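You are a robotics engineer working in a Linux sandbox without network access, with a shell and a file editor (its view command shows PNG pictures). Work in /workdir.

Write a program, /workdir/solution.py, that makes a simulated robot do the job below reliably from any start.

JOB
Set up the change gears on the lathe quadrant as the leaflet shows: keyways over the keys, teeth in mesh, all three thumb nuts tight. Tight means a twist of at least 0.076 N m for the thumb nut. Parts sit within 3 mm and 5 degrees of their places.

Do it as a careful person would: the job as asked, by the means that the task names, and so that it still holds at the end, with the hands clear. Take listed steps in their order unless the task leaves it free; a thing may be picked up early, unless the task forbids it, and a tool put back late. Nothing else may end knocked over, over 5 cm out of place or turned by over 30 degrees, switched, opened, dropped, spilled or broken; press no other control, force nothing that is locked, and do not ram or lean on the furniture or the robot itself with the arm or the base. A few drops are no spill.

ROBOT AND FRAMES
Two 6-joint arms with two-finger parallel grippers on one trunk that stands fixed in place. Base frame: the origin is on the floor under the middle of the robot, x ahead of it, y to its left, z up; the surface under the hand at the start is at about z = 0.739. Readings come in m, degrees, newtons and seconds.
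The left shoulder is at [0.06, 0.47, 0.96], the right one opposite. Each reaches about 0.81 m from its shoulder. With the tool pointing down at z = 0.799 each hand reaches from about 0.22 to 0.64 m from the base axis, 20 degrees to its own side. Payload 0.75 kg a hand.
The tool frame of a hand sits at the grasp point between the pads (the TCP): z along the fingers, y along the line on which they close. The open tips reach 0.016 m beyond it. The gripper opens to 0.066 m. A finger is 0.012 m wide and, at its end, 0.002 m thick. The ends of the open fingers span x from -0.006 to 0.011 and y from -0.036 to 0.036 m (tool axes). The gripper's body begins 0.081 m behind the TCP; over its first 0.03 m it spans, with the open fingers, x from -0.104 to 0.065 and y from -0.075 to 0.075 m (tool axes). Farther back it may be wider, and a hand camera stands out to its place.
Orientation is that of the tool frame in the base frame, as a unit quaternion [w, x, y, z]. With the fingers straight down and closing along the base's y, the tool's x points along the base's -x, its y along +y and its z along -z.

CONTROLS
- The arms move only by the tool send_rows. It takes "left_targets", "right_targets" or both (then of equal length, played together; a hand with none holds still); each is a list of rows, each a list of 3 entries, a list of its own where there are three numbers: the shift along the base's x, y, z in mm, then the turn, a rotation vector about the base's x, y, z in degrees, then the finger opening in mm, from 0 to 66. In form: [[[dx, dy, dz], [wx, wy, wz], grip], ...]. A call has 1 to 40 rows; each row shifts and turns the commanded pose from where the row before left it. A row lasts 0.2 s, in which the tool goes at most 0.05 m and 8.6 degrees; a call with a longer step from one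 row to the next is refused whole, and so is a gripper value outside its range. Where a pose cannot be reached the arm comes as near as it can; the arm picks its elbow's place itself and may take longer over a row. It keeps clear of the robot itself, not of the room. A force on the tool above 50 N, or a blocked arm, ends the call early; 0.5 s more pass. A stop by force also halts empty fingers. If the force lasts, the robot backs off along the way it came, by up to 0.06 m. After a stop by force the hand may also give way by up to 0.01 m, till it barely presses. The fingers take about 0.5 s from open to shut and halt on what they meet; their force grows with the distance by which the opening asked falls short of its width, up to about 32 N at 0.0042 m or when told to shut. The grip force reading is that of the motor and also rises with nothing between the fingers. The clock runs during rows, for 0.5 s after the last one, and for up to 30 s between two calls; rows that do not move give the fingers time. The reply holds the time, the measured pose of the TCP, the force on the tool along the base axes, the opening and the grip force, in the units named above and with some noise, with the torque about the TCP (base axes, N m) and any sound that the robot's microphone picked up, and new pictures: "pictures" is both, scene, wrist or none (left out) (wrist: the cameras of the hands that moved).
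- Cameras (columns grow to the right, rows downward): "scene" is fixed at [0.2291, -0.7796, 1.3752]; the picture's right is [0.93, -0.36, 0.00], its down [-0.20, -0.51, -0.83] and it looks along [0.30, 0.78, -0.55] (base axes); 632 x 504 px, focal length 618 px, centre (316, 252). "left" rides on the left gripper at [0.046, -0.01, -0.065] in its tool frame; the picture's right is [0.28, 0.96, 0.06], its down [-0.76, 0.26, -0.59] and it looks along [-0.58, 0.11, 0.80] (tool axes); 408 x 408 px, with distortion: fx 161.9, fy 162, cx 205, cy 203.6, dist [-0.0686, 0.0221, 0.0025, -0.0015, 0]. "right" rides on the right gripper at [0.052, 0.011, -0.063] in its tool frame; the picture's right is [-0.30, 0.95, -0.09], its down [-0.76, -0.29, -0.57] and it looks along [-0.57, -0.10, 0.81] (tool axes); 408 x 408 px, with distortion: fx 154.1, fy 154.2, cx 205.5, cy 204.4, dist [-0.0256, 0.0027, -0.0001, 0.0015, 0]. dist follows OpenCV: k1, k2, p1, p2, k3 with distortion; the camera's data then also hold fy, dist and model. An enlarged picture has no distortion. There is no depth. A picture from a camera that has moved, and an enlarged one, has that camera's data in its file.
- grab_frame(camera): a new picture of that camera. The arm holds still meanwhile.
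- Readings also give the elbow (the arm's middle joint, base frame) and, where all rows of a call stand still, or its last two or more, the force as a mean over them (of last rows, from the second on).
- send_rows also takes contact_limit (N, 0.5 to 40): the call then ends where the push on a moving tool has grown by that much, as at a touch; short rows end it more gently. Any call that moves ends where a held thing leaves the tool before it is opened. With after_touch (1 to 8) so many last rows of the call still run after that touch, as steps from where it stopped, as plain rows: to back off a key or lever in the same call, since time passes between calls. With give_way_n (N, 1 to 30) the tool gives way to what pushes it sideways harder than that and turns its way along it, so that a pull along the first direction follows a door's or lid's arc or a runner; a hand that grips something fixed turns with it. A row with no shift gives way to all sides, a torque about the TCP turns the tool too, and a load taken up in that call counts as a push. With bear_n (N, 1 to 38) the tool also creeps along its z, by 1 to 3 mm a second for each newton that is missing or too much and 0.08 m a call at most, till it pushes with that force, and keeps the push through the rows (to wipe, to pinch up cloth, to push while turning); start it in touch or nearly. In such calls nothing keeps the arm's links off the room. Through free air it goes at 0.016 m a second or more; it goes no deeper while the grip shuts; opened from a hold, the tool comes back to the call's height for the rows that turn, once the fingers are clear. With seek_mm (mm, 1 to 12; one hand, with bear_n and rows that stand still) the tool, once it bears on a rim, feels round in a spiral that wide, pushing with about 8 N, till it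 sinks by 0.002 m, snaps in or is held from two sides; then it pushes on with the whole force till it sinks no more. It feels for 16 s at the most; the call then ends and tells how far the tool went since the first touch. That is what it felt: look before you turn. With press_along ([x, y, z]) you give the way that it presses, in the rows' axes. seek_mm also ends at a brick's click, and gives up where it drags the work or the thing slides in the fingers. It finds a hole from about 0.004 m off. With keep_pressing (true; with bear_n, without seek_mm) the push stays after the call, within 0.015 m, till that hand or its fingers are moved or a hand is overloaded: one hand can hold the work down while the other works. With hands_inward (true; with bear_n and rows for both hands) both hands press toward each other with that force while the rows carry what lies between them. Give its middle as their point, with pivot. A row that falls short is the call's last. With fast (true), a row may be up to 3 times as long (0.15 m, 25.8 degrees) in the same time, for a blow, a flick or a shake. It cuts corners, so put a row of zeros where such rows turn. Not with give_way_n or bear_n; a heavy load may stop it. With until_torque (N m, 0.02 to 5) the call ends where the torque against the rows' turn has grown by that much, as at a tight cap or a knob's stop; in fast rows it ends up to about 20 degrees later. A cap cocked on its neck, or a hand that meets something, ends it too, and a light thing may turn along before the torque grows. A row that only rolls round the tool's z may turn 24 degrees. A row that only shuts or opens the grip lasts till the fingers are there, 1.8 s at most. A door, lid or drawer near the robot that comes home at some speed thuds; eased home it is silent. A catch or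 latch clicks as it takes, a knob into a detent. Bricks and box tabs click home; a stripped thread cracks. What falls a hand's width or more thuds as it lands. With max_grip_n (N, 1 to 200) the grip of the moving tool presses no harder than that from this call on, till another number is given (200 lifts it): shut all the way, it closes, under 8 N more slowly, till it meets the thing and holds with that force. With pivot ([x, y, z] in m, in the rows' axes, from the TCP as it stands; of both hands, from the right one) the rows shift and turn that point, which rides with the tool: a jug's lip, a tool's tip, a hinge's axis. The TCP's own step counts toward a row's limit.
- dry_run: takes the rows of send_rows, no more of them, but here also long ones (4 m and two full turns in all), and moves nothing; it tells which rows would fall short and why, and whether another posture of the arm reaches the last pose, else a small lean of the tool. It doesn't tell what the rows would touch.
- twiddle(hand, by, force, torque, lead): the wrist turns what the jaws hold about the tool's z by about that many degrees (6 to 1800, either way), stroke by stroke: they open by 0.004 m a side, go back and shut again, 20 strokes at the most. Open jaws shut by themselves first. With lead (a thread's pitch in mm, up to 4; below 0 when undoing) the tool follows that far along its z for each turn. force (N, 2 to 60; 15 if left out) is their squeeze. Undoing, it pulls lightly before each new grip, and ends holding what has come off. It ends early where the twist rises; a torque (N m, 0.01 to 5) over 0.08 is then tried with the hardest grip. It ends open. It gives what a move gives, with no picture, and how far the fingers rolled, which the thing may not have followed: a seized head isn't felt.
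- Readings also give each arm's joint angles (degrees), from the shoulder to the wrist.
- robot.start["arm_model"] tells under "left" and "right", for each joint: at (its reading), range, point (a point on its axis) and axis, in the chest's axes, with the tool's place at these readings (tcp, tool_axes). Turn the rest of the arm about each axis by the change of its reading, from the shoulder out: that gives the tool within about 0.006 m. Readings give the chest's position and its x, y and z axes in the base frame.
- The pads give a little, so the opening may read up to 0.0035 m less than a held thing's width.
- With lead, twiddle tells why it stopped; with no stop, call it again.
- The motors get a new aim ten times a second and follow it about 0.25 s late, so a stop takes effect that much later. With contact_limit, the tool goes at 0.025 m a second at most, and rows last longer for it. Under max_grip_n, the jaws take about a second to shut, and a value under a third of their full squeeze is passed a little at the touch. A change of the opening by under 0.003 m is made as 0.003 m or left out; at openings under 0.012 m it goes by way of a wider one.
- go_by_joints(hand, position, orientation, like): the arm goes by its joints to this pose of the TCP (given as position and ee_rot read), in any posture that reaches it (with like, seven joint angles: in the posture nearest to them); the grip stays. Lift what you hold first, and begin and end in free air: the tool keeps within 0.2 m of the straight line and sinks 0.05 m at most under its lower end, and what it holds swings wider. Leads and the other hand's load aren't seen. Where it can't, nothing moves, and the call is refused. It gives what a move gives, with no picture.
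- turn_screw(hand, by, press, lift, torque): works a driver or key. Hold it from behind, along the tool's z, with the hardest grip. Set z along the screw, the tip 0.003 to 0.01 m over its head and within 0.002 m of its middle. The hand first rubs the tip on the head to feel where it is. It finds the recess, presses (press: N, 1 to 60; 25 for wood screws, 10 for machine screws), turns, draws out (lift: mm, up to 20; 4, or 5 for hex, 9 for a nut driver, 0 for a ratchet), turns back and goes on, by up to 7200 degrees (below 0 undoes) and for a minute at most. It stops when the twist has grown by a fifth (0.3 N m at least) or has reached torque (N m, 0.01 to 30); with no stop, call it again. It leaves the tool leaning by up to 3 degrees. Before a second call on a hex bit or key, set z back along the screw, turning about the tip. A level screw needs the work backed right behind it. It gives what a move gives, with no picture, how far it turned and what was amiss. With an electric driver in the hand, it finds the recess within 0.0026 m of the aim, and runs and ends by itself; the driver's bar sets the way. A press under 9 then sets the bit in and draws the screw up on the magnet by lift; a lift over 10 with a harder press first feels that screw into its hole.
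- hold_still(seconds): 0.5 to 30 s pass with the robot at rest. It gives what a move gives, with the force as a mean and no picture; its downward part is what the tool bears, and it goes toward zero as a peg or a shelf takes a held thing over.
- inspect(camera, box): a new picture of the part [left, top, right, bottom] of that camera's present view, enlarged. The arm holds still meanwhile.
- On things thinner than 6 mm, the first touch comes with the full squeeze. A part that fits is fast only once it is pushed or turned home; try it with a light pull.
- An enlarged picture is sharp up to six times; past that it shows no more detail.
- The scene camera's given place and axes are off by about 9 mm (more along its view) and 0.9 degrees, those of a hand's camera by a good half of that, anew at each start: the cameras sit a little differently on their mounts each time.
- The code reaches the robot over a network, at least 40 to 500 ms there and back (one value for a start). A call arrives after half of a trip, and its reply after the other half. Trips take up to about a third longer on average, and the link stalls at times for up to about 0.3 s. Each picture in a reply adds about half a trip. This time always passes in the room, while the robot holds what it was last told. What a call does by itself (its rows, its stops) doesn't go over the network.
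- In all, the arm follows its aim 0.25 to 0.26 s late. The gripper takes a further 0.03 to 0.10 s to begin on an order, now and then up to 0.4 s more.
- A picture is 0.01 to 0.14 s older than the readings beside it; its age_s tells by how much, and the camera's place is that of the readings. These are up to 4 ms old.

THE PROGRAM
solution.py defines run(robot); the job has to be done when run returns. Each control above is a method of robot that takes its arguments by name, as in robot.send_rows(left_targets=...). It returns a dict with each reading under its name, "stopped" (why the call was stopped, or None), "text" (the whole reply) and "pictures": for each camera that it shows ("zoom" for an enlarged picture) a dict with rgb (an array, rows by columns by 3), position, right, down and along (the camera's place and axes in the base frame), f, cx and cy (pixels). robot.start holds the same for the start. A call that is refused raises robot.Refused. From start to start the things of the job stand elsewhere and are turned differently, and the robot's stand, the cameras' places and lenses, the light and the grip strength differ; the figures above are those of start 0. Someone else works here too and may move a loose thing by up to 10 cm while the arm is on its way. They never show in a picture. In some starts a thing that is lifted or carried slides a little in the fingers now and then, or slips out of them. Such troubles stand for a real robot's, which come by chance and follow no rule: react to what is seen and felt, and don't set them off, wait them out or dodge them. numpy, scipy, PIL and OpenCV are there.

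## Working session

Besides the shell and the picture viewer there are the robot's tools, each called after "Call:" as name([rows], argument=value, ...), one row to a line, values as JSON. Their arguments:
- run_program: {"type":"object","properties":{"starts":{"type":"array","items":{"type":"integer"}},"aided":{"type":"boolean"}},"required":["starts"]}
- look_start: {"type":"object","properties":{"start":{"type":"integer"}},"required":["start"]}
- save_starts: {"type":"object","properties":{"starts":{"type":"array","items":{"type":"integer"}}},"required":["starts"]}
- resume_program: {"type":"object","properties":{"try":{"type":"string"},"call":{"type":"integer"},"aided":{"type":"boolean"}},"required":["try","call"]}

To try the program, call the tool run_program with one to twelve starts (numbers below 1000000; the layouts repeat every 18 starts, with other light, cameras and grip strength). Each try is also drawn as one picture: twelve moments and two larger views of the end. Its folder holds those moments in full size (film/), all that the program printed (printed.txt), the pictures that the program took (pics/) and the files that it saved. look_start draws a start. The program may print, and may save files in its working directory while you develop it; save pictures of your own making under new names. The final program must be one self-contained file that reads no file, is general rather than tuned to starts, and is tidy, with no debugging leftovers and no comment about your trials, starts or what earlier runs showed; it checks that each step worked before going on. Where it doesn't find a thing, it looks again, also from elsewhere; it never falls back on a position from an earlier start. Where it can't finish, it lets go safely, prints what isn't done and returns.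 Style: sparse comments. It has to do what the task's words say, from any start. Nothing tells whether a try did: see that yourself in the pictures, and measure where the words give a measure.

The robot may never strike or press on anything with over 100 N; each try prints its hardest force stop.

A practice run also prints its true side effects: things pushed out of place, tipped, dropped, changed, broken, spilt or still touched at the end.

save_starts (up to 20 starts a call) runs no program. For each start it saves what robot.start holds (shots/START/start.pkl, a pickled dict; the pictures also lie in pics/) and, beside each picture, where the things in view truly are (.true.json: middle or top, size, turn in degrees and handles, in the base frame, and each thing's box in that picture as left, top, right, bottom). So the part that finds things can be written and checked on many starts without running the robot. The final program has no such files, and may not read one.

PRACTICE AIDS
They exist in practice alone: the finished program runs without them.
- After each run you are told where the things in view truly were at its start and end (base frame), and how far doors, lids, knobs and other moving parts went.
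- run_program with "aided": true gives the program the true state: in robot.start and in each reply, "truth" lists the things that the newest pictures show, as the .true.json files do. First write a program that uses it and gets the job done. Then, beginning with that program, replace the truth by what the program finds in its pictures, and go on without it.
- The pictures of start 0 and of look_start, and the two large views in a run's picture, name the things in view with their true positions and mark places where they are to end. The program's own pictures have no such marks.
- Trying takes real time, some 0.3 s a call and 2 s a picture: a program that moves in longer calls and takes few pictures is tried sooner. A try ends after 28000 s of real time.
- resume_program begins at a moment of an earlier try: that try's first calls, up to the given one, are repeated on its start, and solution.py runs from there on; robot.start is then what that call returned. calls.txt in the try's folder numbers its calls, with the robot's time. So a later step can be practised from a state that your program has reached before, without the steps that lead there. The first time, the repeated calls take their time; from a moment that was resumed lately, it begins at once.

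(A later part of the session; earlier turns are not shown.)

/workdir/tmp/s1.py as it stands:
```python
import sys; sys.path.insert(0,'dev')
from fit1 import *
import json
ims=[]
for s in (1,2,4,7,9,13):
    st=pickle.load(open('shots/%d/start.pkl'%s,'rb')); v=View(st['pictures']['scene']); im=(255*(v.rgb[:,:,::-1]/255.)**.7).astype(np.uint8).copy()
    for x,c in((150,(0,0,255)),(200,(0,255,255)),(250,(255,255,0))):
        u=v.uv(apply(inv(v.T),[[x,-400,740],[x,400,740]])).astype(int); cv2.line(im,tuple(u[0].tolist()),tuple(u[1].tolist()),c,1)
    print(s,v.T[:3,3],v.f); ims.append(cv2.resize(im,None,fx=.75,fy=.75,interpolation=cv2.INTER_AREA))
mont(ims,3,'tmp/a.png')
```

```bash
cd /workdir && cat src/e_*.py src/g_*.py
```

```text
from d_belief import *
#---


# ---------------------------------------------------------------- the arms

JOINTS = [0, 1, 3, 4, 5, 6]
FRICTION = np.array([0.33, 0.62, 0.5, 0.14, 0.14, 0.33])  # how far each joint trails its command
STIFFNESS = np.array([0.75, 4.6, 4.0, 0.17, 0.65, 0.18])  # N m a degree
DOWN = np.diag([-1.0, 1.0, -1.0])


class Chain:
    """Kinematics of one arm."""

    def __init__(self, start, side):
        model = start["arm_model"][side]
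        chest = pose(np.array(start["chest position"]) * 1000, np.array(start["chest axes"]).T)
        self.zero, self.range = np.array(model["at"])[JOINTS], np.array(model["range"])[JOINTS]
        self.points = apply(chest, np.array(model["point"])[JOINTS] * 1000)
        self.axes = unit(np.array(model["axis"])[JOINTS] @ chest[:3, :3].T)
        axes = Rotation.from_matrix(chest[:3, :3] @ np.array(model["tool_axes"]).T).as_matrix()
        self.tool = pose(apply(chest, np.array(model["tcp"]) * 1000), axes)
        self.shoulder, elbow, wrist = self.points[[1, 2, 4]]
        self.wrist, self.length = apply(inv(self.tool), wrist), norm(elbow - self.shoulder) + norm(wrist - elbow)

    def forward(self, q):
        """The tool's pose and its derivative by the joint angles."""
        T, axes, points = np.eye(4), [], []
        for a, p, R in zip(self.axes, self.points, rot(self.axes * (q - self.zero)[:, None])):
            axes.append(T[:3, :3] @ a)
            points.append(apply(T, p))
            T = T @ pose(p - R @ p, R)
        T = T @ self.tool
        return T, np.hstack([np.radians(np.cross(axes, T[:3, 3] - points)), axes]).T

    def stretch(self, T):
        return norm(apply(T, self.wrist) - self.shoulder) / self.length

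    def inverse(self, T, q=None):
        out = apply(T, self.wrist) - self.shoulder
        T = pose(T[:3, 3] - out * max(1 - 0.99 / self.stretch(T), 0), T)
        if q is None:
            q = self.zero.copy()
            q[0] += wrap(heading(out) - heading(self.points[4] - self.shoulder)) * self.axes[0, 2]
            F, J = self.forward(q)
            q[5] = wrap(q[5] + (heading(T[:3, 1]) - heading(F[:3, 1])) * np.sign(J[5, 5]))
        for _ in range(25):
            F, J = self.forward(q)
            error = offset(T, F)
            step = np.linalg.solve(J.T @ J + 1e-4 * np.eye(6), J.T @ error)
            q = q + step * min(1, 25 / (abs(step).max() + 1e-9))
            if abs(step).max() < 0.05:
                break
        return q


class Arm:
    """Moves the tool to true poses. `hold` is the pose of the held `part` in the tool's frame."""
    scaled, blur = False, 0.002

    def __init__(self, robot, side, belief):
        self.robot, self.side, self.belief = robot, side, belief
        self.chain, self.block = Chain(robot.start, side), belief.reserve([1.5, 1.5, 1.5, 3, 3, 3])
        self.sign = np.sign(self.chain.shoulder[1])
        self.note(robot.start)
        upright = norm(rotvec(self.read[:3, :3] @ DOWN)) < 4
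        self.command = pose(self.read[:3, 3], DOWN if upright else self.read)
        self.gap, self.bias, self.part, self.hold = min(self.opening, 66), np.zeros(6), None, None
        self.camera = Camera(robot, side, belief, self)

    def note(self, reply):
        get = lambda name: np.array(reply[f"{self.side}_{name}"])
        self.read = pose(get("position") * 1000, Rotation.from_quat(np.roll(get("ee_rot"), -1)).as_matrix())
        self.q = self.chain.inverse(self.read, get("joint angles")[JOINTS])
        self.opening, self.moment, self.stopped = get("opening") * 1000, get("moment"), reply.get("stopped")

    @property
    def offsets(self):
        return self.belief.x[self.block]

    def state(self, q=None):
        T, J = self.chain.forward((self.q if q is None else q) + self.offsets)
        return T, J @ np.eye(Belief.SIZE)[self.block]

    @property
    def pose(self):
        return self.state()[0]

    def aim(self, p, lean=0.0, roll=0.0, sway=0.0):
        """The tool at `p`, pointing down but for a lean away from the shoulder and a sway across."""
        return pose(p, rot(heading(p - self.chain.shoulder) * Z) @ rot([sway, -lean, 0]) @ rot(roll * Z) @ DOWN)

    def joints_for(self, T):
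        q = self.chain.inverse(T) - self.offsets
        return np.r_[q[:5], wrap(q[5])]

    def reaches(self, T, caution=1.0):
        if self.chain.stretch(T) > 0.98 - 0.02 * caution:
            return False
        q, spare = self.joints_for(T), caution * np.array([5, 3, 5, 5, 5, 20])
        return bool(np.all((q > self.chain.range[:, 0] + spare) & (q < self.chain.range[:, 1] - spare)))

    def facing(self, p, distance, lean=0, roll=0, sway=0):
        """A pose within reach in which the fingers point at `p` from that distance."""
        poses = [self.aim(p, a, roll, sway) @ pose(-distance * Z) for a in range(lean, 56, 5)]
        return next((T for T in poses if self.reaches(T)), poses[-1])

    def play(self, poses, gaps=None, turn=8.2, **options):
        rows = []
        for i, T in enumerate(poses):
            d, self.command = offset(T, self.command), T
            n = int(max(norm(d[:3]) / 45, norm(d[3:]) / turn)) + 1
            rows += [[(d[:3] / n).tolist(), (d[3:] / n).tolist(), float(gaps[i] if gaps else self.gap)]] * n
        for i in range(0, len(rows), 40):
            self.note(self.robot.send_rows(**{f"{self.side}_targets": rows[i:i + 40]}, **options))
            if self.stopped:
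                self.command = self.read
                break

    def follow(self, path, learn=0.25):
        last, poses = self.q, []
        for q in path:
            lead = self.bias + FRICTION * np.clip((q - last) * len(path) / 0.15, -1, 1)
            if not poses and len(path) > 1:
                poses.append(self.chain.forward(last + lead)[0])
            poses.append(self.chain.forward(q + lead)[0])
            last = q
        self.play(poses)
        if self.stopped:
            raise Setback(self.stopped)
        self.bias = np.clip(self.bias + learn * np.clip(last - self.q, -1.5, 1.5), -5, 5)

    def line(self, T, step=6.0, learn=0.25):
        start, q, path = self.pose, self.q + self.offsets, []
        d = offset(T, start)
        n = int(max(norm(d[:3]) / step, norm(d[3:]) / 6)) + 1
        for i in range(n):
            q = self.chain.inverse(nudge(start, d * (i + 1) / n), q)
            path.append(q - self.offsets)
        self.follow(path, learn)

    def swing(self, T):
        """Goes by the joints, but without sagging on the way."""
        change, start, path = self.joints_for(T) - self.q, self.pose[2, 3], []
        n = int(abs(change / [3, 3, 4, 5, 5, 7]).max()) + 3
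        speed = np.minimum(np.minimum(np.arange(1, n + 1), np.arange(n, 0, -1)), 3)
        for k in np.cumsum(speed) / speed.sum():
            q = self.q + self.offsets + change * k
            F = self.chain.forward(q)[0]
            path.append(self.chain.inverse(raised(F, start + k * (T[2, 3] - start) - F[2, 3]), q) - self.offsets)
        self.follow(path)

    def settle(self, T, tolerance, tries=8):
        """The joints stick and slip, so aim again until the tool has come to rest close enough."""
        for i in range(tries):
            self.line(T)
            error = offset(T, self.pose) / [1, 1, 2, 2, 2, 2]
            if max(norm(error[:2]), abs(error[2:]).max()) < tolerance * (1 + i / tries):
                break

    def bear(self, T, force, stir, twist=0.0):
        """Presses down at `T` with about that force while the wrist circles the fingertips."""
        q = self.chain.inverse(T, self.q + self.offsets)
        torques = -force * np.degrees(self.chain.forward(q)[1][2]) / 1000
        q = q - self.offsets + self.bias + torques / STIFFNESS + FRICTION * np.clip(torques / 2, -1, 1) ** 3
        k = np.linspace(0, 1, 24 if stir else 4)
        sway = np.c_[1.3 * stir * np.cos(25 * k), 0.8 * stir * np.sin(25 * k), twist * np.sin(4 * np.pi * k)]
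        self.play([self.chain.forward(q + np.r_[0, 0, 0, d])[0] for d in sway * np.sin(np.pi * k)[:, None]])

    def grip(self, *gaps):
        self.gap = min(gaps[-1], 66)
        self.play([self.command] * len(gaps), np.minimum(gaps, 66).tolist())

    def roll(self, by, lead=0.0, step=7.5, **options):
        turns = np.linspace(0, by, int(np.ceil(abs(by) / step)) + 1)[1:]
        self.play([self.command @ pose(lead * a / 360 * Z) @ spin(a) for a in turns], turn=step + 0.5, **options)

    def clasp(self, width):
        """Shuts the fingers gently and tells whether they hold something that wide."""
        self.grip(*np.maximum(np.arange(min(self.gap, width + 7), width - 7, -3.2), 0), 0)
        return abs(self.opening + 1 - width) < 2.5

    def release(self, width):
        self.line(self.pose, learn=0)
        self.grip(width - 2, width + 2, width + 6, width + 6)
from f_bench import *
#---


# ---------------------------------------------------------------- taking and moving things

CRUISE = 105  # height of the tool over the table on its way
LEANS = range(-35, 46, 5)


def grasp(kind, T, scale, turn, lean):
    """The tool's pose for taking the part at `T`, with the fingers leaning toward the heading `turn`."""
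    if angle(T[:3, 2], Z) < 12:
        z, depth = kind.grip_z * scale + 4.5 * abs(np.sin(np.radians(lean))), 0
    else:
        z, depth = kind.height / 2 * scale + 1.3, 4 * norm(T[:2, 2])
    pad = np.array([0 if kind is NUT and not depth and not lean else 2.5, 0, 16.2 - depth])
    return pose(apply(T, z * Z), rot(turn * Z) @ rot(-lean * Y) @ DOWN) @ pose(-pad)


def setting(hold):
    """How awkward it is to set down a part that is held like this, and the tool's lean for it."""
    upright = heading(-hold[[2, 0], 2])
    leans = wrap(upright + np.array([0, 90, -90]))
    return min(zip(abs(leans - leans.clip(-35, 40)) + [0, 28, 28], leans.clip(-35, 40)))


class Hands(Bench):
    """One arm works at a time while the other stands by."""

    def __init__(self, robot):
        super().__init__(robot)
        self.resting = set()

    def nearest_arm(self, p):
        return min(self.arms, key=lambda arm: norm(p[:2] - arm.chain.shoulder[:2]))

    def rise(self, arm):
        lack = self.table + CRUISE - arm.pose[2, 3]
        if lack > 6:
            arm.line(raised(arm.pose, lack))

    def rest(self, arm):
        if arm not in self.resting:
            self.rise(arm)
            arm.swing(arm.aim(np.array([260, 420 * arm.sign, 960])))
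            self.resting.add(arm)

    def travel(self, arm, T):
        self.rest(self.arms[arm is self.arms[0]])
        self.resting.discard(arm)
        self.rise(arm)
        lack = self.table + CRUISE - T[2, 3]
        arm.swing(raised(T, max(lack, 0)))
        if lack > 3:
            arm.line(T)

    def clear_view(self):
        for arm in self.arms:
            self.rise(arm)
            arm.line(raised(arm.pose, max(990 - arm.pose[2, 3], 0)), 20)
            arm.swing(arm.aim(np.array([110, 190 * arm.sign, 1000])))
        self.resting.clear()

    def peer(self, p, distance, *posture):
        arm = self.nearest_arm(p)
        self.travel(arm, arm.facing(p, distance, *posture))
        if arm.gap < 66:
            arm.grip(66)
        return arm.camera

    def locate_quadrant(self):
        self.clear_view()
        if not any(self.find_quadrant(self.scene, (x, 0), 230) for x in (500, 330)) and not any(
                self.find_quadrant(self.peer(np.r_[p, TABLE], 260), p, 130)
                for p in itertools.product((520, 330), (-90, 90))):
            raise Failure("the quadrant cannot be found")

    def watch_quadrant(self, arm, shift=1.0, turn=0.7):
        self.quadrant.loosen(shift, 0.1, turn)
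        if not self.look(arm.camera, self.quadrant, int(10 + 8 * turn)):
            self.quadrant.loosen(20, 0.1, 10)
            if not self.look(arm.camera, self.quadrant, 150):
                self.quadrant.found = False
                raise Setback("the quadrant is not where it was")

    def calibrate(self, arm, postures):
        """Looks at the quadrant in several postures, which tells where the hand truly is."""
        seen = 0
        for posture in postures:
            self.travel(arm, arm.facing(self.quadrant.seat("B", PLATE)[:3, 3], *posture))
            seen += bool(self.look(arm.camera, self.quadrant, 80))
        if seen <= len(postures) / 2:
            self.quadrant.found = False
            raise Setback(f"the {arm.side} camera does not show the quadrant")

    def locate_parts(self):
        """Looks for each lost part round where it was, then over the whole table from two sides."""
        for part in self.missing:
            if not part.place and part.middle[2] > TABLE / 2:
                p = np.r_[part.middle[:2], self.table]
                self.search(self.peer(p, 190), around(p, 62)[::2, :2], 62)
        if self.missing:
            self.clear_view()
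            self.search(self.scene, PATCHES)
        for p in sorted(PATCHES, key=lambda p: min(
                (norm(part.middle[:2] - p) for part in self.parts
                 if part.place == "table" and part.kind in [lost.kind for lost in self.missing]), default=0)):
            if self.missing:
                p = np.r_[p, self.table]
                self.search(self.peer(p, 190), around(p, 56)[::2, :2], 56)

    def strain(self, arm, T, opening, obstacles):
        """How ill a pose of the tool suits the arm and the room there is."""
        stretch = arm.chain.stretch(T)
        if stretch > 0.98:
            return np.inf
        roll = wrap(heading(T[:3, 1]) - 90 - heading(T[:3, 3] - arm.chain.shoulder))
        tight = max(5.5 - self.clearance(apply(T, hand_points(opening)), obstacles), 0)
        return (roll / 75) ** 2 + 300 * max(stretch - 0.92, 0) + 2 * tight ** 2

    def opening_for(self, kind):
        return min(kind.width * self.belief.scale + 10, 66)

    def suits(self, arm, kind, T, obstacles):
        """How ill the tool's pose suits putting a part on its stud."""
        lean = angle(T[:3, 2], -Z)
        return np.inf if lean > 8 else lean + self.strain(arm, T, kind.width * self.belief.scale + 6, obstacles)

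    def plan_grasp(self, arm, part, seat=None):
        """The best grasp, as the tool's pose in the part's frame; if it can be, one that also suits the seat."""
        T, options, here = part.pose, [], self.obstacles(part.middle)
        there = None if seat is None else self.obstacles(seat[:3, 3])
        tipped = 12 <= angle(T[:3, 2], Z) <= 168
        for turn in heading(T[:3, 2]) + np.array([0, 180]) if tipped else range(0, 360, 10):
            if part.kind is BUSH and not tipped and abs(wrap(turn - heading(T[:3, 0]), 180)) > 35:
                continue
            for lean in LEANS:
                G = grasp(part.kind, T, self.belief.scale, turn, lean)
                cost = 0.3 * abs(lean) + self.strain(arm, G, self.opening_for(part.kind), here)
                options.append((cost + 30 + setting(inv(G) @ T)[0], [G]))
                if seat is not None and cost < np.inf and not tipped:
                    end = seat @ inv(T) @ G
                    options.append((cost + self.suits(arm, part.kind, end, there), [G, end]))
        for cost, poses in sorted(options, key=lambda o: o[0]):
            if cost < 400 and all(map(arm.reaches, poses)):
                trace("plan", part.kind.name, arm.side, cost, [(round(angle(G[:3, 2], -Z)), round(arm.chain.stretch(G), 2), round(arm.joints_for(G)[5])) for G in poses])
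                return inv(T) @ poses[0]
        raise Setback(f"a {part.kind.name} is out of reach")

    def lower(self, arm, at, z, end):
        """Lowers the tool through the poses `at(z)`, and gives the height that it got to."""
        while True:
            z = max(z - 3.5, end)
            arm.line(at(z), learn=0)
            lag = arm.pose[2, 3] - at(z)[2, 3]
            trace("lower", z, offset(arm.pose, at(z)).round(1))
            if lag > 3.2 or z == end:
                return z + lag

    def close_in(self, arm, where, depth, look):
        """Brings the open fingers down round a thing, `depth` below its top."""
        look()
        arm.settle(raised(where(), depth + 4), 0.8)
        look()
        T = where()
        arm.line(raised(T, 1), 3, learn=0)
        if arm.pose[2, 3] > T[2, 3] + 4.5:
            raise Setback("the fingers met something")
        arm.settle(T, 0.6, 4)
        trace("close_in", offset(arm.pose, T).round(1))

    def pick(self, part, seat=None):
        arm, kind, scale = self.nearest_arm(part.middle), part.kind, self.belief.scale
        self.study(self.peer(part.middle, 85), part)
        grip, depth = self.plan_grasp(arm, part, seat), kind.height - kind.grip_z
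        if angle(part.pose[:3, 2], Z) >= 12:
            depth = kind.radius + 8
        self.travel(arm, raised(part.pose @ grip, depth + 25))
        arm.grip(self.opening_for(kind))

        def look():
            part.loosen(0.7, 0.2, 0.5)
            if not self.look(arm.camera, part):
                raise Setback(f"a {kind.name} has moved")

        self.close_in(arm, lambda: part.pose @ grip, depth, look)
        if not arm.clasp(kind.width * scale):
            raise Setback(f"the fingers missed a {kind.name}")
        arm.part, arm.hold, part.place = part, inv(arm.pose) @ part.pose, "hand"
        trace("clasp", arm.opening, kind.width * scale)
        arm.line(raised(arm.pose, 15), 2.5, learn=0)
        self.rise(arm)
        self.watch_hold(arm)
        return arm

    def watch_hold(self, arm):
        for doubt in ((1, 2, 3), (4, 12, 15)):
            T = self.measure(arm.camera, arm.part.kind, arm.pose @ arm.hold, *doubt)
            if T is not None:
                arm.hold = inv(arm.pose) @ T
                return
        raise Setback(f"the {arm.part.kind.name} is not seen between the fingers")

    def free_spot(self, arm, kind, way):
        cells = CELLS[::3, ::3].reshape(-1, 2)
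        things = np.vstack([self.obstacles(np.zeros(2))[:, :3]] + [apply(T, FOOTPRINT) * [1, 1, 0] for T in way])
        room = np.minimum((norm(cells[:, None] - things[:, :2], axis=2) - things[:, 2]).min(1), self.board_gap(cells))
        lack = np.maximum(kind.radius + 55 - room, 0) + np.maximum(240 - cells[:, 0], 0)
        return cells[(10 * lack + norm(cells - [290, 270 * arm.sign], axis=1)).argmin()]

    def set_aside(self, arm, way=()):
        """Sets the held part down on the table, upright if the grip allows."""
        part, scale, options = arm.part, self.belief.scale, []
        spot, obstacles = self.free_spot(arm, part.kind, way), self.obstacles(np.zeros(2))
        for turn in range(0, 360, 20):
            T = spin(turn) @ pose(R=rot(-setting(arm.hold)[1] * Y) @ DOWN)
            P = apply(T @ arm.hold, part.kind.points * scale)
            lowest = min(P[:, 2].min(), apply(T, hand_points(arm.opening))[:, 2].min() - 1.5)
            T[:3, 3] = np.r_[spot - P[:, :2].mean(0), self.table - lowest]
            options.append((not arm.reaches(T), self.strain(arm, T, arm.opening + 6, obstacles), T))
        T = min(options, key=lambda o: o[:2])[2]
        self.travel(arm, raised(T, 12))
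        arm.settle(raised(T, 6), 1.5, 3)
        self.lower(arm, lambda z: raised(T, z), 6, -2)
        self.let_go(arm, "table")
        self.rise(arm)

    def let_go(self, arm, place):
        part, T = arm.part, arm.pose @ arm.hold
        arm.release(arm.opening + 1)
        if angle(T[:3, 2], Z) < 40:
            part.put(level(T), 3, 2, 5)
        else:
            part.put(T, 3, 2, 5, 10)
        arm.part, part.place = None, place

    def way_to(self, goals):
        """Poses of the quadrant up to one of the goals, as clear of the boards as can be."""
        start, options = self.quadrant.pose, []
        for (i, goal), bulge in itertools.product(enumerate(goals), range(-45, 46, 15)):
            d = offset(goal, start)
            way = [nudge(start, d * k + np.r_[bulge * np.sin(np.pi * k) * Y, 0, 0, 0])
                   for k in np.linspace(0, 1, int(norm(d[:3]) / 35) + 2)[1:]]
            gaps = np.array([self.board_gap(apply(T, FOOTPRINT * self.belief.scale)).min() for T in way])
            options.append((np.sum(np.maximum(25 - gaps, 0) ** 2) + 2 * abs(bulge) + 100 * i, way))
        return min(options, key=lambda o: o[0])[1]

    def clear_way(self, way):
        hulls = [ConvexHull(apply(T, FOOTPRINT * self.belief.scale)[:, :2]).equations for T in way]
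        for part in self.parts:
            if part.place == "table" and min((hull @ np.r_[part.middle[:2], 1]).max() for hull in hulls) < (
                    part.kind.radius + 25) and self.board_gap(part.middle) > -part.kind.radius:
                self.set_aside(self.pick(part), way)

    def slide_quadrant(self, way, handle, z):
        """Slides the quadrant along the way by stud C or what is on it. Gives the arm, still holding on."""
        scale, start, options = self.belief.scale, self.quadrant.pose, []
        seat = self.quadrant.seat("C", z)
        obstacles = self.obstacles(seat[:3, 3])
        for arm, turn, lean in itertools.product(self.arms, range(-90, 91, 10), range(0, 46, 5)):
            G = grasp(handle, seat, scale, turn, lean)
            end = way[-1] @ inv(start) @ G
            cost = self.strain(arm, G, self.opening_for(handle), obstacles)
            options.append((cost + 0.3 * lean + 300 * max(arm.chain.stretch(end) - 0.9, 0), arm, G, end))
        for cost, arm, G, end in sorted(options, key=lambda o: o[0]):
            if cost < 400 and arm.reaches(G) and arm.reaches(end):
                break
        else:
            raise Failure("the quadrant is out of reach")
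        trace("slide", arm.side, cost, angle(G[:3, 2], -Z), heading(G[:3, 2]), arm.chain.stretch(G), arm.chain.stretch(end))
        grip = inv(start) @ G
        self.travel(arm, raised(G, 50))
        arm.grip(self.opening_for(handle))
        self.close_in(arm, lambda: self.quadrant.pose @ grip, 22, lambda: self.watch_quadrant(arm))
        if not arm.clasp(handle.width * scale):
            raise Setback("the fingers missed the quadrant")
        grip, lead = inv(self.quadrant.pose) @ arm.pose, np.zeros(6)
        for goal in way + way[-1:]:
            arm.line(nudge(goal @ grip, lead), learn=0)
            T = level(arm.pose @ inv(grip))
            self.quadrant.loosen(0, 0, 0, raised(T, self.quadrant.pose[2, 3] - T[2, 3]))
            self.watch_quadrant(arm, 4, 4)
            lead[:2] = np.clip(lead + 0.6 * offset(goal @ grip, arm.pose), -25, 25)[:2]
            trace("sliding", offset(self.quadrant.pose, goal).round(1), offset(arm.pose, goal @ grip).round(1), arm.opening)
        return arm
```

```bash
cd /workdir && cat src/h_*.py; cat dev/rec.py; cat b.sh r.sh dev/s1.py
```

```text
from g_hands import *
#---


# ---------------------------------------------------------------- the job

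LEAFLET = [(BUSH, "A", PLATE), (BUSH, "B", PLATE), (BUSH, "C", PLATE),
           (IRON, "B", LOWER), (STEEL, "A", LOWER), (SPACER, "C", LOWER),
           (BRASS, "B", UPPER), (FIBRE, "C", UPPER), (SPACER, "A", UPPER),
           (NUT, "A", TIP), (NUT, "B", TIP), (NUT, "C", TIP)]
KEY_TURNS = {"A": -0.8, "B": 0.0, "C": -3.0}
MATES = {STEEL: IRON, FIBRE: BRASS}
PITCH, STROKE = 1.25, 290


class Job(Hands):

    def __init__(self, robot):
        super().__init__(robot)
        self.refused, self.keys, self.home = robot.Refused, dict(KEY_TURNS), None

    def persist(self, step, *args, tries=8):
        """Repeats a step until it works, putting things in order after each setback."""
        trouble = None
        for _ in range(tries):
            try:
                if trouble:
                    self.recover()
                return step(*args)
            except (Setback, self.refused) as setback:
                trouble = setback
                trace("SETBACK", setback)
        raise Failure(trouble)

    def recover(self):
        for arm in self.arms:
            if arm.part and arm.opening < 6:
                self.let_go(arm, None)
            elif arm.part:
                self.set_aside(arm)
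            elif arm.gap < arm.opening:
                arm.release(arm.opening + 1)
        if not self.quadrant.found:
            self.locate_quadrant()

    def survey(self):
        self.locate_quadrant()
        overview = self.scene.snap(around([450, 0, TABLE], [300, 640, 0]))
        self.search(self.scene, PATCHES)
        for arm in self.arms:
            self.travel(arm, arm.facing(self.quadrant.pose[:3, 3], 170, 20))
            self.see_fingers(arm)
            self.persist(self.calibrate, arm, [(170, 20, 0, 0), (120, 10, 45, 0), (150, 35, -45, 15),
                                               (110, 10, 0, -15), (200, 10, -20, 0)], tries=3)
        self.map_boards(overview)

    def draw_near(self):
        """Brings the quadrant to where both hands can work on it from straight above."""
        self.locate_parts()
        Q, scale = self.quadrant.pose, self.belief.scale
        middle = np.mean([self.quadrant.seat(stud, 0)[:3, 3] for stud in "AC"], axis=0)
        dx = max(285 - middle[0], STAND[0] + 35 - apply(Q, FOOTPRINT * scale)[:, 0].min())
        way = self.way_to([pose([dx, y - middle[1], 0]) @ Q for y in (0, 15, -15)])
        self.clear_way(way)
        if self.home is None:
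            self.home = Q
        arm = self.slide_quadrant(way, STUD, PLATE)
        arm.release(STUD.width + 4)
        self.rise(arm)
        self.watch_quadrant(arm, 3, 2)
        miss = offset(self.quadrant.pose, way[-1])
        if norm(miss[:2]) > 12 or abs(miss[5]) > 15:
            raise Setback("the quadrant did not come along")

    def get_bearings(self):
        for arm in self.arms[::-1]:
            self.rise(arm)
            arm.grip(66)
            self.calibrate(arm, [(90, 0, roll, 0) for roll in (-140, -70, 0, 70, 140)])

    def meshing(self, kind, stud, near):
        """The turn of the gear, next to `near`, at which its teeth fall between those of its mate."""
        if kind not in MATES:
            return near
        line = heading(np.subtract(STUDS[stud], STUDS["B"]))
        turn = line + 180 + (MATES[kind].teeth * (line - self.keys["B"]) - 180) / kind.teeth
        return near + wrap(turn - near, 360 / kind.teeth)

    def coax(self, arm, T, twist):
        """Stirs a part that has caught at `T`. Gives how far that let it sink."""
        lead = np.zeros(6)
        for stir in (0.7, 1.0, 1.3):
            arm.bear(nudge(T, lead), 4, stir, twist)
            error = offset(arm.pose, T)
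            trace("coax", stir, error.round(1))
            if error[2] < -1.2:
                return -error[2]
            lead[:2] -= 0.6 * error[:2]
        return 0

    def thread(self, arm, stud, bottom):
        """Lowers the held part over its stud. Where it stays caught, lifts it, looks and aims anew."""
        kind = arm.part.kind
        entry = self.meshing(kind, stud, self.keys[stud]) if bottom == UPPER else self.keys[stud]
        final = self.meshing(kind, stud, KEY_TURNS[stud]) if bottom == LOWER else entry

        def at(z):
            return self.quadrant.seat(stud, z, np.interp(z, [UPPER + 3, SHOULDER - 4], [final, entry])) @ inv(arm.hold)

        z = TIP + 12
        self.travel(arm, at(z))
        for attempt in range(8):
            self.watch_hold(arm)
            self.watch_quadrant(arm)
            z = min(z, TIP + 3)
            arm.settle(at(z), 0.6, 4)
            trace("ledge", z, offset(arm.pose, at(z)).round(1))
            sunk = True
            while sunk:
                z = self.lower(arm, at, z, bottom - 3)
                trace("thread", kind.name, stud, attempt, z, bottom)
                if z < bottom + 1.3:
                    return
                sunk = self.coax(arm, at(z), min(attempt, 4))
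                z -= sunk
            z += 4
            arm.line(at(z), learn=0)
        raise Setback(f"the {kind.name} does not go over stud {stud}")

    def install(self, kind, stud, bottom):
        for _ in range(4):
            loose = [part for part in self.parts if part.kind is kind and part.place == "table"]
            if self.missing:
                self.locate_parts()
                loose = [part for part in self.parts if part.kind is kind and part.place == "table"]
            if not loose:
                raise Failure(f"no {kind.name} can be found")
            seat = self.quadrant.seat(stud, bottom, self.keys[stud])
            part = min(loose, key=lambda part: norm(part.middle - seat[:3, 3]))
            arm = self.pick(part, seat)
            T = seat @ inv(arm.hold)
            if self.suits(arm, kind, T, self.obstacles(seat[:3, 3])) < 60 and arm.reaches(T, 0.4):
                break
            self.set_aside(arm)
        else:
            raise Setback(f"no grip on the {kind.name} suits stud {stud}")
        self.thread(arm, stud, bottom)
        self.let_go(arm, "table")
        arm.line(raised(arm.pose, self.quadrant.seat(stud, TIP + 40)[2, 3] - arm.pose[2, 3]), 4)
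        arm.grip(66)
        self.quadrant.fitted.append((kind, np.r_[STUDS[stud], bottom]))
        try:
            self.watch_quadrant(arm, 1.5, 1.5)
            T = self.measure(arm.camera, kind, self.quadrant.seat(stud, bottom, heading((inv(self.quadrant.pose) @ part.pose)[:3, 0])), 1.5, 1, 2)
            miss = None if T is None else offset(T, self.quadrant.seat(stud, bottom))
            trace("VERIFY", kind.name, stud, miss)
            if miss is None or norm(miss[:2]) > 1.2 or abs(miss[2]) > 1.8 or norm(miss[3:5]) > 4:
                raise Setback(f"the {kind.name} does not sit on stud {stud}")
        except Setback:
            self.quadrant.fitted.pop()
            raise
        part.place = "stud"
        if kind is not NUT:
            self.keys[stud] = miss[5]

    def tighten(self, stud):
        """Runs the nut down stroke by stroke, then pulls it tight."""
        scale, place = self.belief.scale, self.quadrant.fitted[-1][1]
        arm = self.nearest_arm(self.quadrant.seat(stud, 0)[:3, 3])

        def where():
            seat = self.quadrant.seat(stud, place[2])
            return grasp(NUT, seat, scale, heading(seat[:3, 3] - arm.chain.shoulder) + STROKE / 2, 0)

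        def look():
            self.watch_quadrant(arm, 1.5, 2)
            T = self.measure(arm.camera, NUT, self.quadrant.seat(stud, place[2]), 1, 0.5, 1)
            if T is None:
                raise Setback(f"the nut is not seen on stud {stud}")
            place[2] = (T[2, 3] - self.quadrant.pose[2, 3]) / scale

        self.travel(arm, raised(where(), 30))
        arm.grip(self.opening_for(NUT))
        self.close_in(arm, where, 9, look)
        for _ in range(14):
            arm.settle(where(), 0.45)
            trace("stroke", stud, place[2], offset(arm.pose, where()).round(1))
            if not arm.clasp(NUT.width * scale):
                raise Setback(f"the fingers missed the nut on stud {stud}")
            arm.roll(STROKE, PITCH, until_torque=0.06)
            trace("rolled", arm.q[5], arm.moment[2], arm.opening, arm.stopped)
            tight = bool(arm.stopped) and place[2] < SHOULDER + 2.5 and self.pull_tight(arm)
            arm.grip(self.opening_for(NUT))
            if tight:
                self.rise(arm)
                look()
                trace("TIGHT", stud, place[2])
                return
            arm.roll(wrap(heading(arm.pose[:3, 1]) - heading(where()[:3, 1]) + 160) - 160, step=22)
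            look()
        raise Setback(f"the nut on stud {stud} does not get tight")

    def pull_tight(self, arm):
        for _ in range(12):
            if abs(arm.q[5]) > 168:
                break
            arm.roll(4)
            trace("pull", arm.q[5], arm.moment[2], arm.opening)
            if abs(arm.moment[2]) > 0.33:
                return True
        return False

    def put_back(self):
        way = self.way_to([self.home])
        arm = self.slide_quadrant(way, NUT, SHOULDER)
        arm.release(NUT.width + 4)
        self.rise(arm)

    def steps(self):
        steps = [(self.survey,), (self.draw_near,), (self.get_bearings,)]
        for kind, stud, bottom in LEAFLET:
            steps += [(self.install, kind, stud, bottom)] + [(self.tighten, stud)] * (kind is NUT)
        return steps + [(self.put_back,)]
#---


import pickle,time,os,traceback
cv2.setNumThreads(1)
np.set_printoptions(precision=2,suppress=True,linewidth=220,legacy='1.25')
_f=open('out.txt','w'); _log=open('log.pkl','wb'); RB=None
def say(*a): print(RB.n if RB else 0,*[f'{x:.2f}' if isinstance(x,(float,np.floating)) else x for x in a],file=_f,flush=True)
def _slim(r):
    r=dict(r); r.pop('text',None)
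    if r.get('pictures'): r['pictures']={k:{**p,'rgb':cv2.imencode('.jpg',p['rgb'],[1,96,cv2.IMWRITE_JPEG_SAMPLING_FACTOR,cv2.IMWRITE_JPEG_SAMPLING_FACTOR_444])[1]} for k,p in r['pictures'].items()}
    return r
def keep(*a): pickle.dump(a,_log); _log.flush()
class Rec:
    def __init__(s,robot):
        global RB; RB=s; s.r=robot; s.start=robot.start; s.Refused=robot.Refused; s.n=0; s.truth=robot.start.get('truth',[]); s.last=robot.start; keep('start',0,{},_slim(robot.start))
    def __getattr__(s,n):
        def f(**k):
            r=getattr(s.r,n)(**k); s.n+=1; keep(n,s.n,k,_slim(r)); s.last=r
            if r.get('pictures') and 'truth' in r: s.truth=r['truth']
            for p in (r.get('pictures') or {}).values(): p['n']=s.n
            odd=[l for l in r['text'].split('\n') if not l.startswith(('left','right','chest','clock'))]
            if odd and n=='send_rows': say('TEXT',odd)
            return r
        return f
_vi=View.__init__
def _vinit(s,p): _vi(s,p); s.n=p.get('n',0)
View.__init__=_vinit
_fi=Fit.__init__
def _finit(s,views,edges,T,info): _fi(s,views,edges,T,info); s.edges=edges
Fit.__init__=_finit
def tpose(t): return pose([t['centre'][0]*1000,t['centre'][1]*1000,t['foot_top_z'][0]*1000],rot(t['yaw']*Z))
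def nameof(t): return getattr(getattr(t,'kind',None),'name',None) or getattr(t,'name',None) or getattr(t,'side','quadrant')
def terr(name,T):
    c=[t for t in RB.truth if name in t['name'] and 'foot_top_z' in t and name not in('left','right')]
    if not c: return ''
    t=min(c,key=lambda t:norm((tpose(t)-T)[:3,3])); return np.r_[(T-tpose(t))[:3,3],wrap(heading(T[:3,0])-t['yaw'])].round(1)
def tshow(arm):
    r=RB.last; s=arm.side; p=arm.pose[:3,3]/1000
    T=[t for t in r.get('truth',[]) if 'foot_top_z' in t and 'quad' not in t['name'] and norm((np.array(t['centre'])-p)[:2])<.02]
    return f"F{r.get(s+'_force',[0,0,0])[2]:.0f} "+'|'.join(f"{t['name'].split()[1][:3]} {round(t['centre'][0]*1000)},{round(t['centre'][1]*1000)} {round(t['foot_top_z'][0]*1000)}-{round(t['foot_top_z'][1]*1000)} y{t['yaw']:.0f} t{t.get('tilt')}" for t in T)
def keepfit(name,fit,score): keep('fit',fit.views[0].n,{},dict(name=name,T=fit.T,edges=np.float32(fit.edges),score=score,info=fit.info,hidden=cv2.imencode('.png',fit.views[0].hidden)[1]))
def trace(what,*a):
    if what in('look','measure'):
        cam,thing,fit,score,guess=a; keepfit(nameof(thing),fit,score)
        say(what,cam.name,nameof(thing),score,'seen',fit.seen,'inn',(both(cam.pose)@offset(fit.T,guess)).round(1),'err',terr(nameof(thing),cam.to_base(fit.T)))
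    elif what=='identify':
        if len(a)>3:
            cam,spot,score,kind,tilt,fit=a; keepfit('id '+kind.name,fit,score); say('id',cam.name,spot.round(),score,kind.name,tilt,terr(kind.name,cam.to_base(fit.T)))
    else: say(what,*a)
    if what=='SETBACK':
        global NSET; NSET+=1
        if NSET>=MAXSET: raise Abort()
class _P(pickle.Pickler):
    def persistent_id(s,o):
        if isinstance(o,Rec): return 'RB'
        if o is RB.Refused: return 'RB.Refused'
        if isinstance(o,Kind) or (isinstance(o,type) and globals().get(o.__name__) is o): return next(k for k,v in globals().items() if v is o)
class _U(pickle.Unpickler):
    def persistent_load(s,k): return eval(k)
View.__getstate__=lambda s:{k:v for k,v in s.__dict__.items() if k in('q','T','f','c','size','n')}
class Abort(BaseException): pass
JOB=None; STEP=0; RESUME=None; MAXSET=3; NSET=0; LAST=99; SCRIPT=None
def checkpoint(tag):
    with open(f'ck{RB.n}.pkl','wb') as f: _P(f).dump((JOB,STEP))
    say('CK',tag)
_thread=Job.thread
def _th(s,*a): checkpoint('thread'); return _thread(s,*a)
Job.thread=_th
def run(robot):
    global JOB,STEP
    t0=time.time(); Rec(robot); first=0
    if RESUME: JOB,first=_U(open('/workdir/runs/%s/ck%d.pkl'%RESUME,'rb')).load(); RB.n=RESUME[1]
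    else: JOB=Job(RB)
    try:
        if SCRIPT: STEP=first; SCRIPT(JOB)
        else:
            for STEP,step in list(enumerate(JOB.steps()))[first:LAST+1]:
                checkpoint(f'{STEP} '+' '.join(getattr(x,'__name__',None) or getattr(x,'name',None) or str(x) for x in step)); JOB.persist(*step)
            for arm in JOB.arms: JOB.rest(arm)
        say('DONE')
    except (Exception,Abort): say('CRASH',traceback.format_exc()[-900:])
    say('time',time.time()-t0)
cd /workdir; python3 dev/mk.py src/[a-h]_*.py dev/rec.py $1 && python3 -m py_compile solution.py
# r.sh RUN CALL [script] : build a solution that resumes from a checkpoint
cd /workdir; sh b.sh $3; echo "RESUME=('$1',$2)" >> solution.py; [ -n "$4" ] && echo "$4" >> solution.py; true
#---
def SCRIPT(job):
    _,kind,stud,bottom=job.steps()[STEP]; arm=[a for a in job.arms if a.part][0]
    at=lambda z: job.quadrant.seat(stud,z,job.keys[stud])@inv(arm.hold)
    job.travel(arm,at(TIP+12)); job.watch_hold(arm); job.watch_quadrant(arm)
    z=TIP+3; arm.settle(at(z),.6,4); z=job.lower(arm,at,z,SHOULDER+3); arm.settle(at(SHOULDER+2),.5,4); z=SHOULDER+1
    say('above',offset(arm.pose,at(z)).round(1),tshow(arm))
    for f,st in [(2,.7),(3,.7),(5,0),(7,0),(9,0),(11,0),(13,0),(15,0),(17,0),(19,0),(22,0),(25,0),(28,0),(32,0)]:
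        arm.bear(at(z),f,st); e=offset(arm.pose,at(z)); z+=e[2]; say('bear',f,z,e.round(1),tshow(arm))
    arm.bear(at(z),0,0); say('relax',offset(arm.pose,at(z)).round(1),tshow(arm))
    job.watch_hold(arm); arm.release(arm.opening+1); say('rel',tshow(arm))
```

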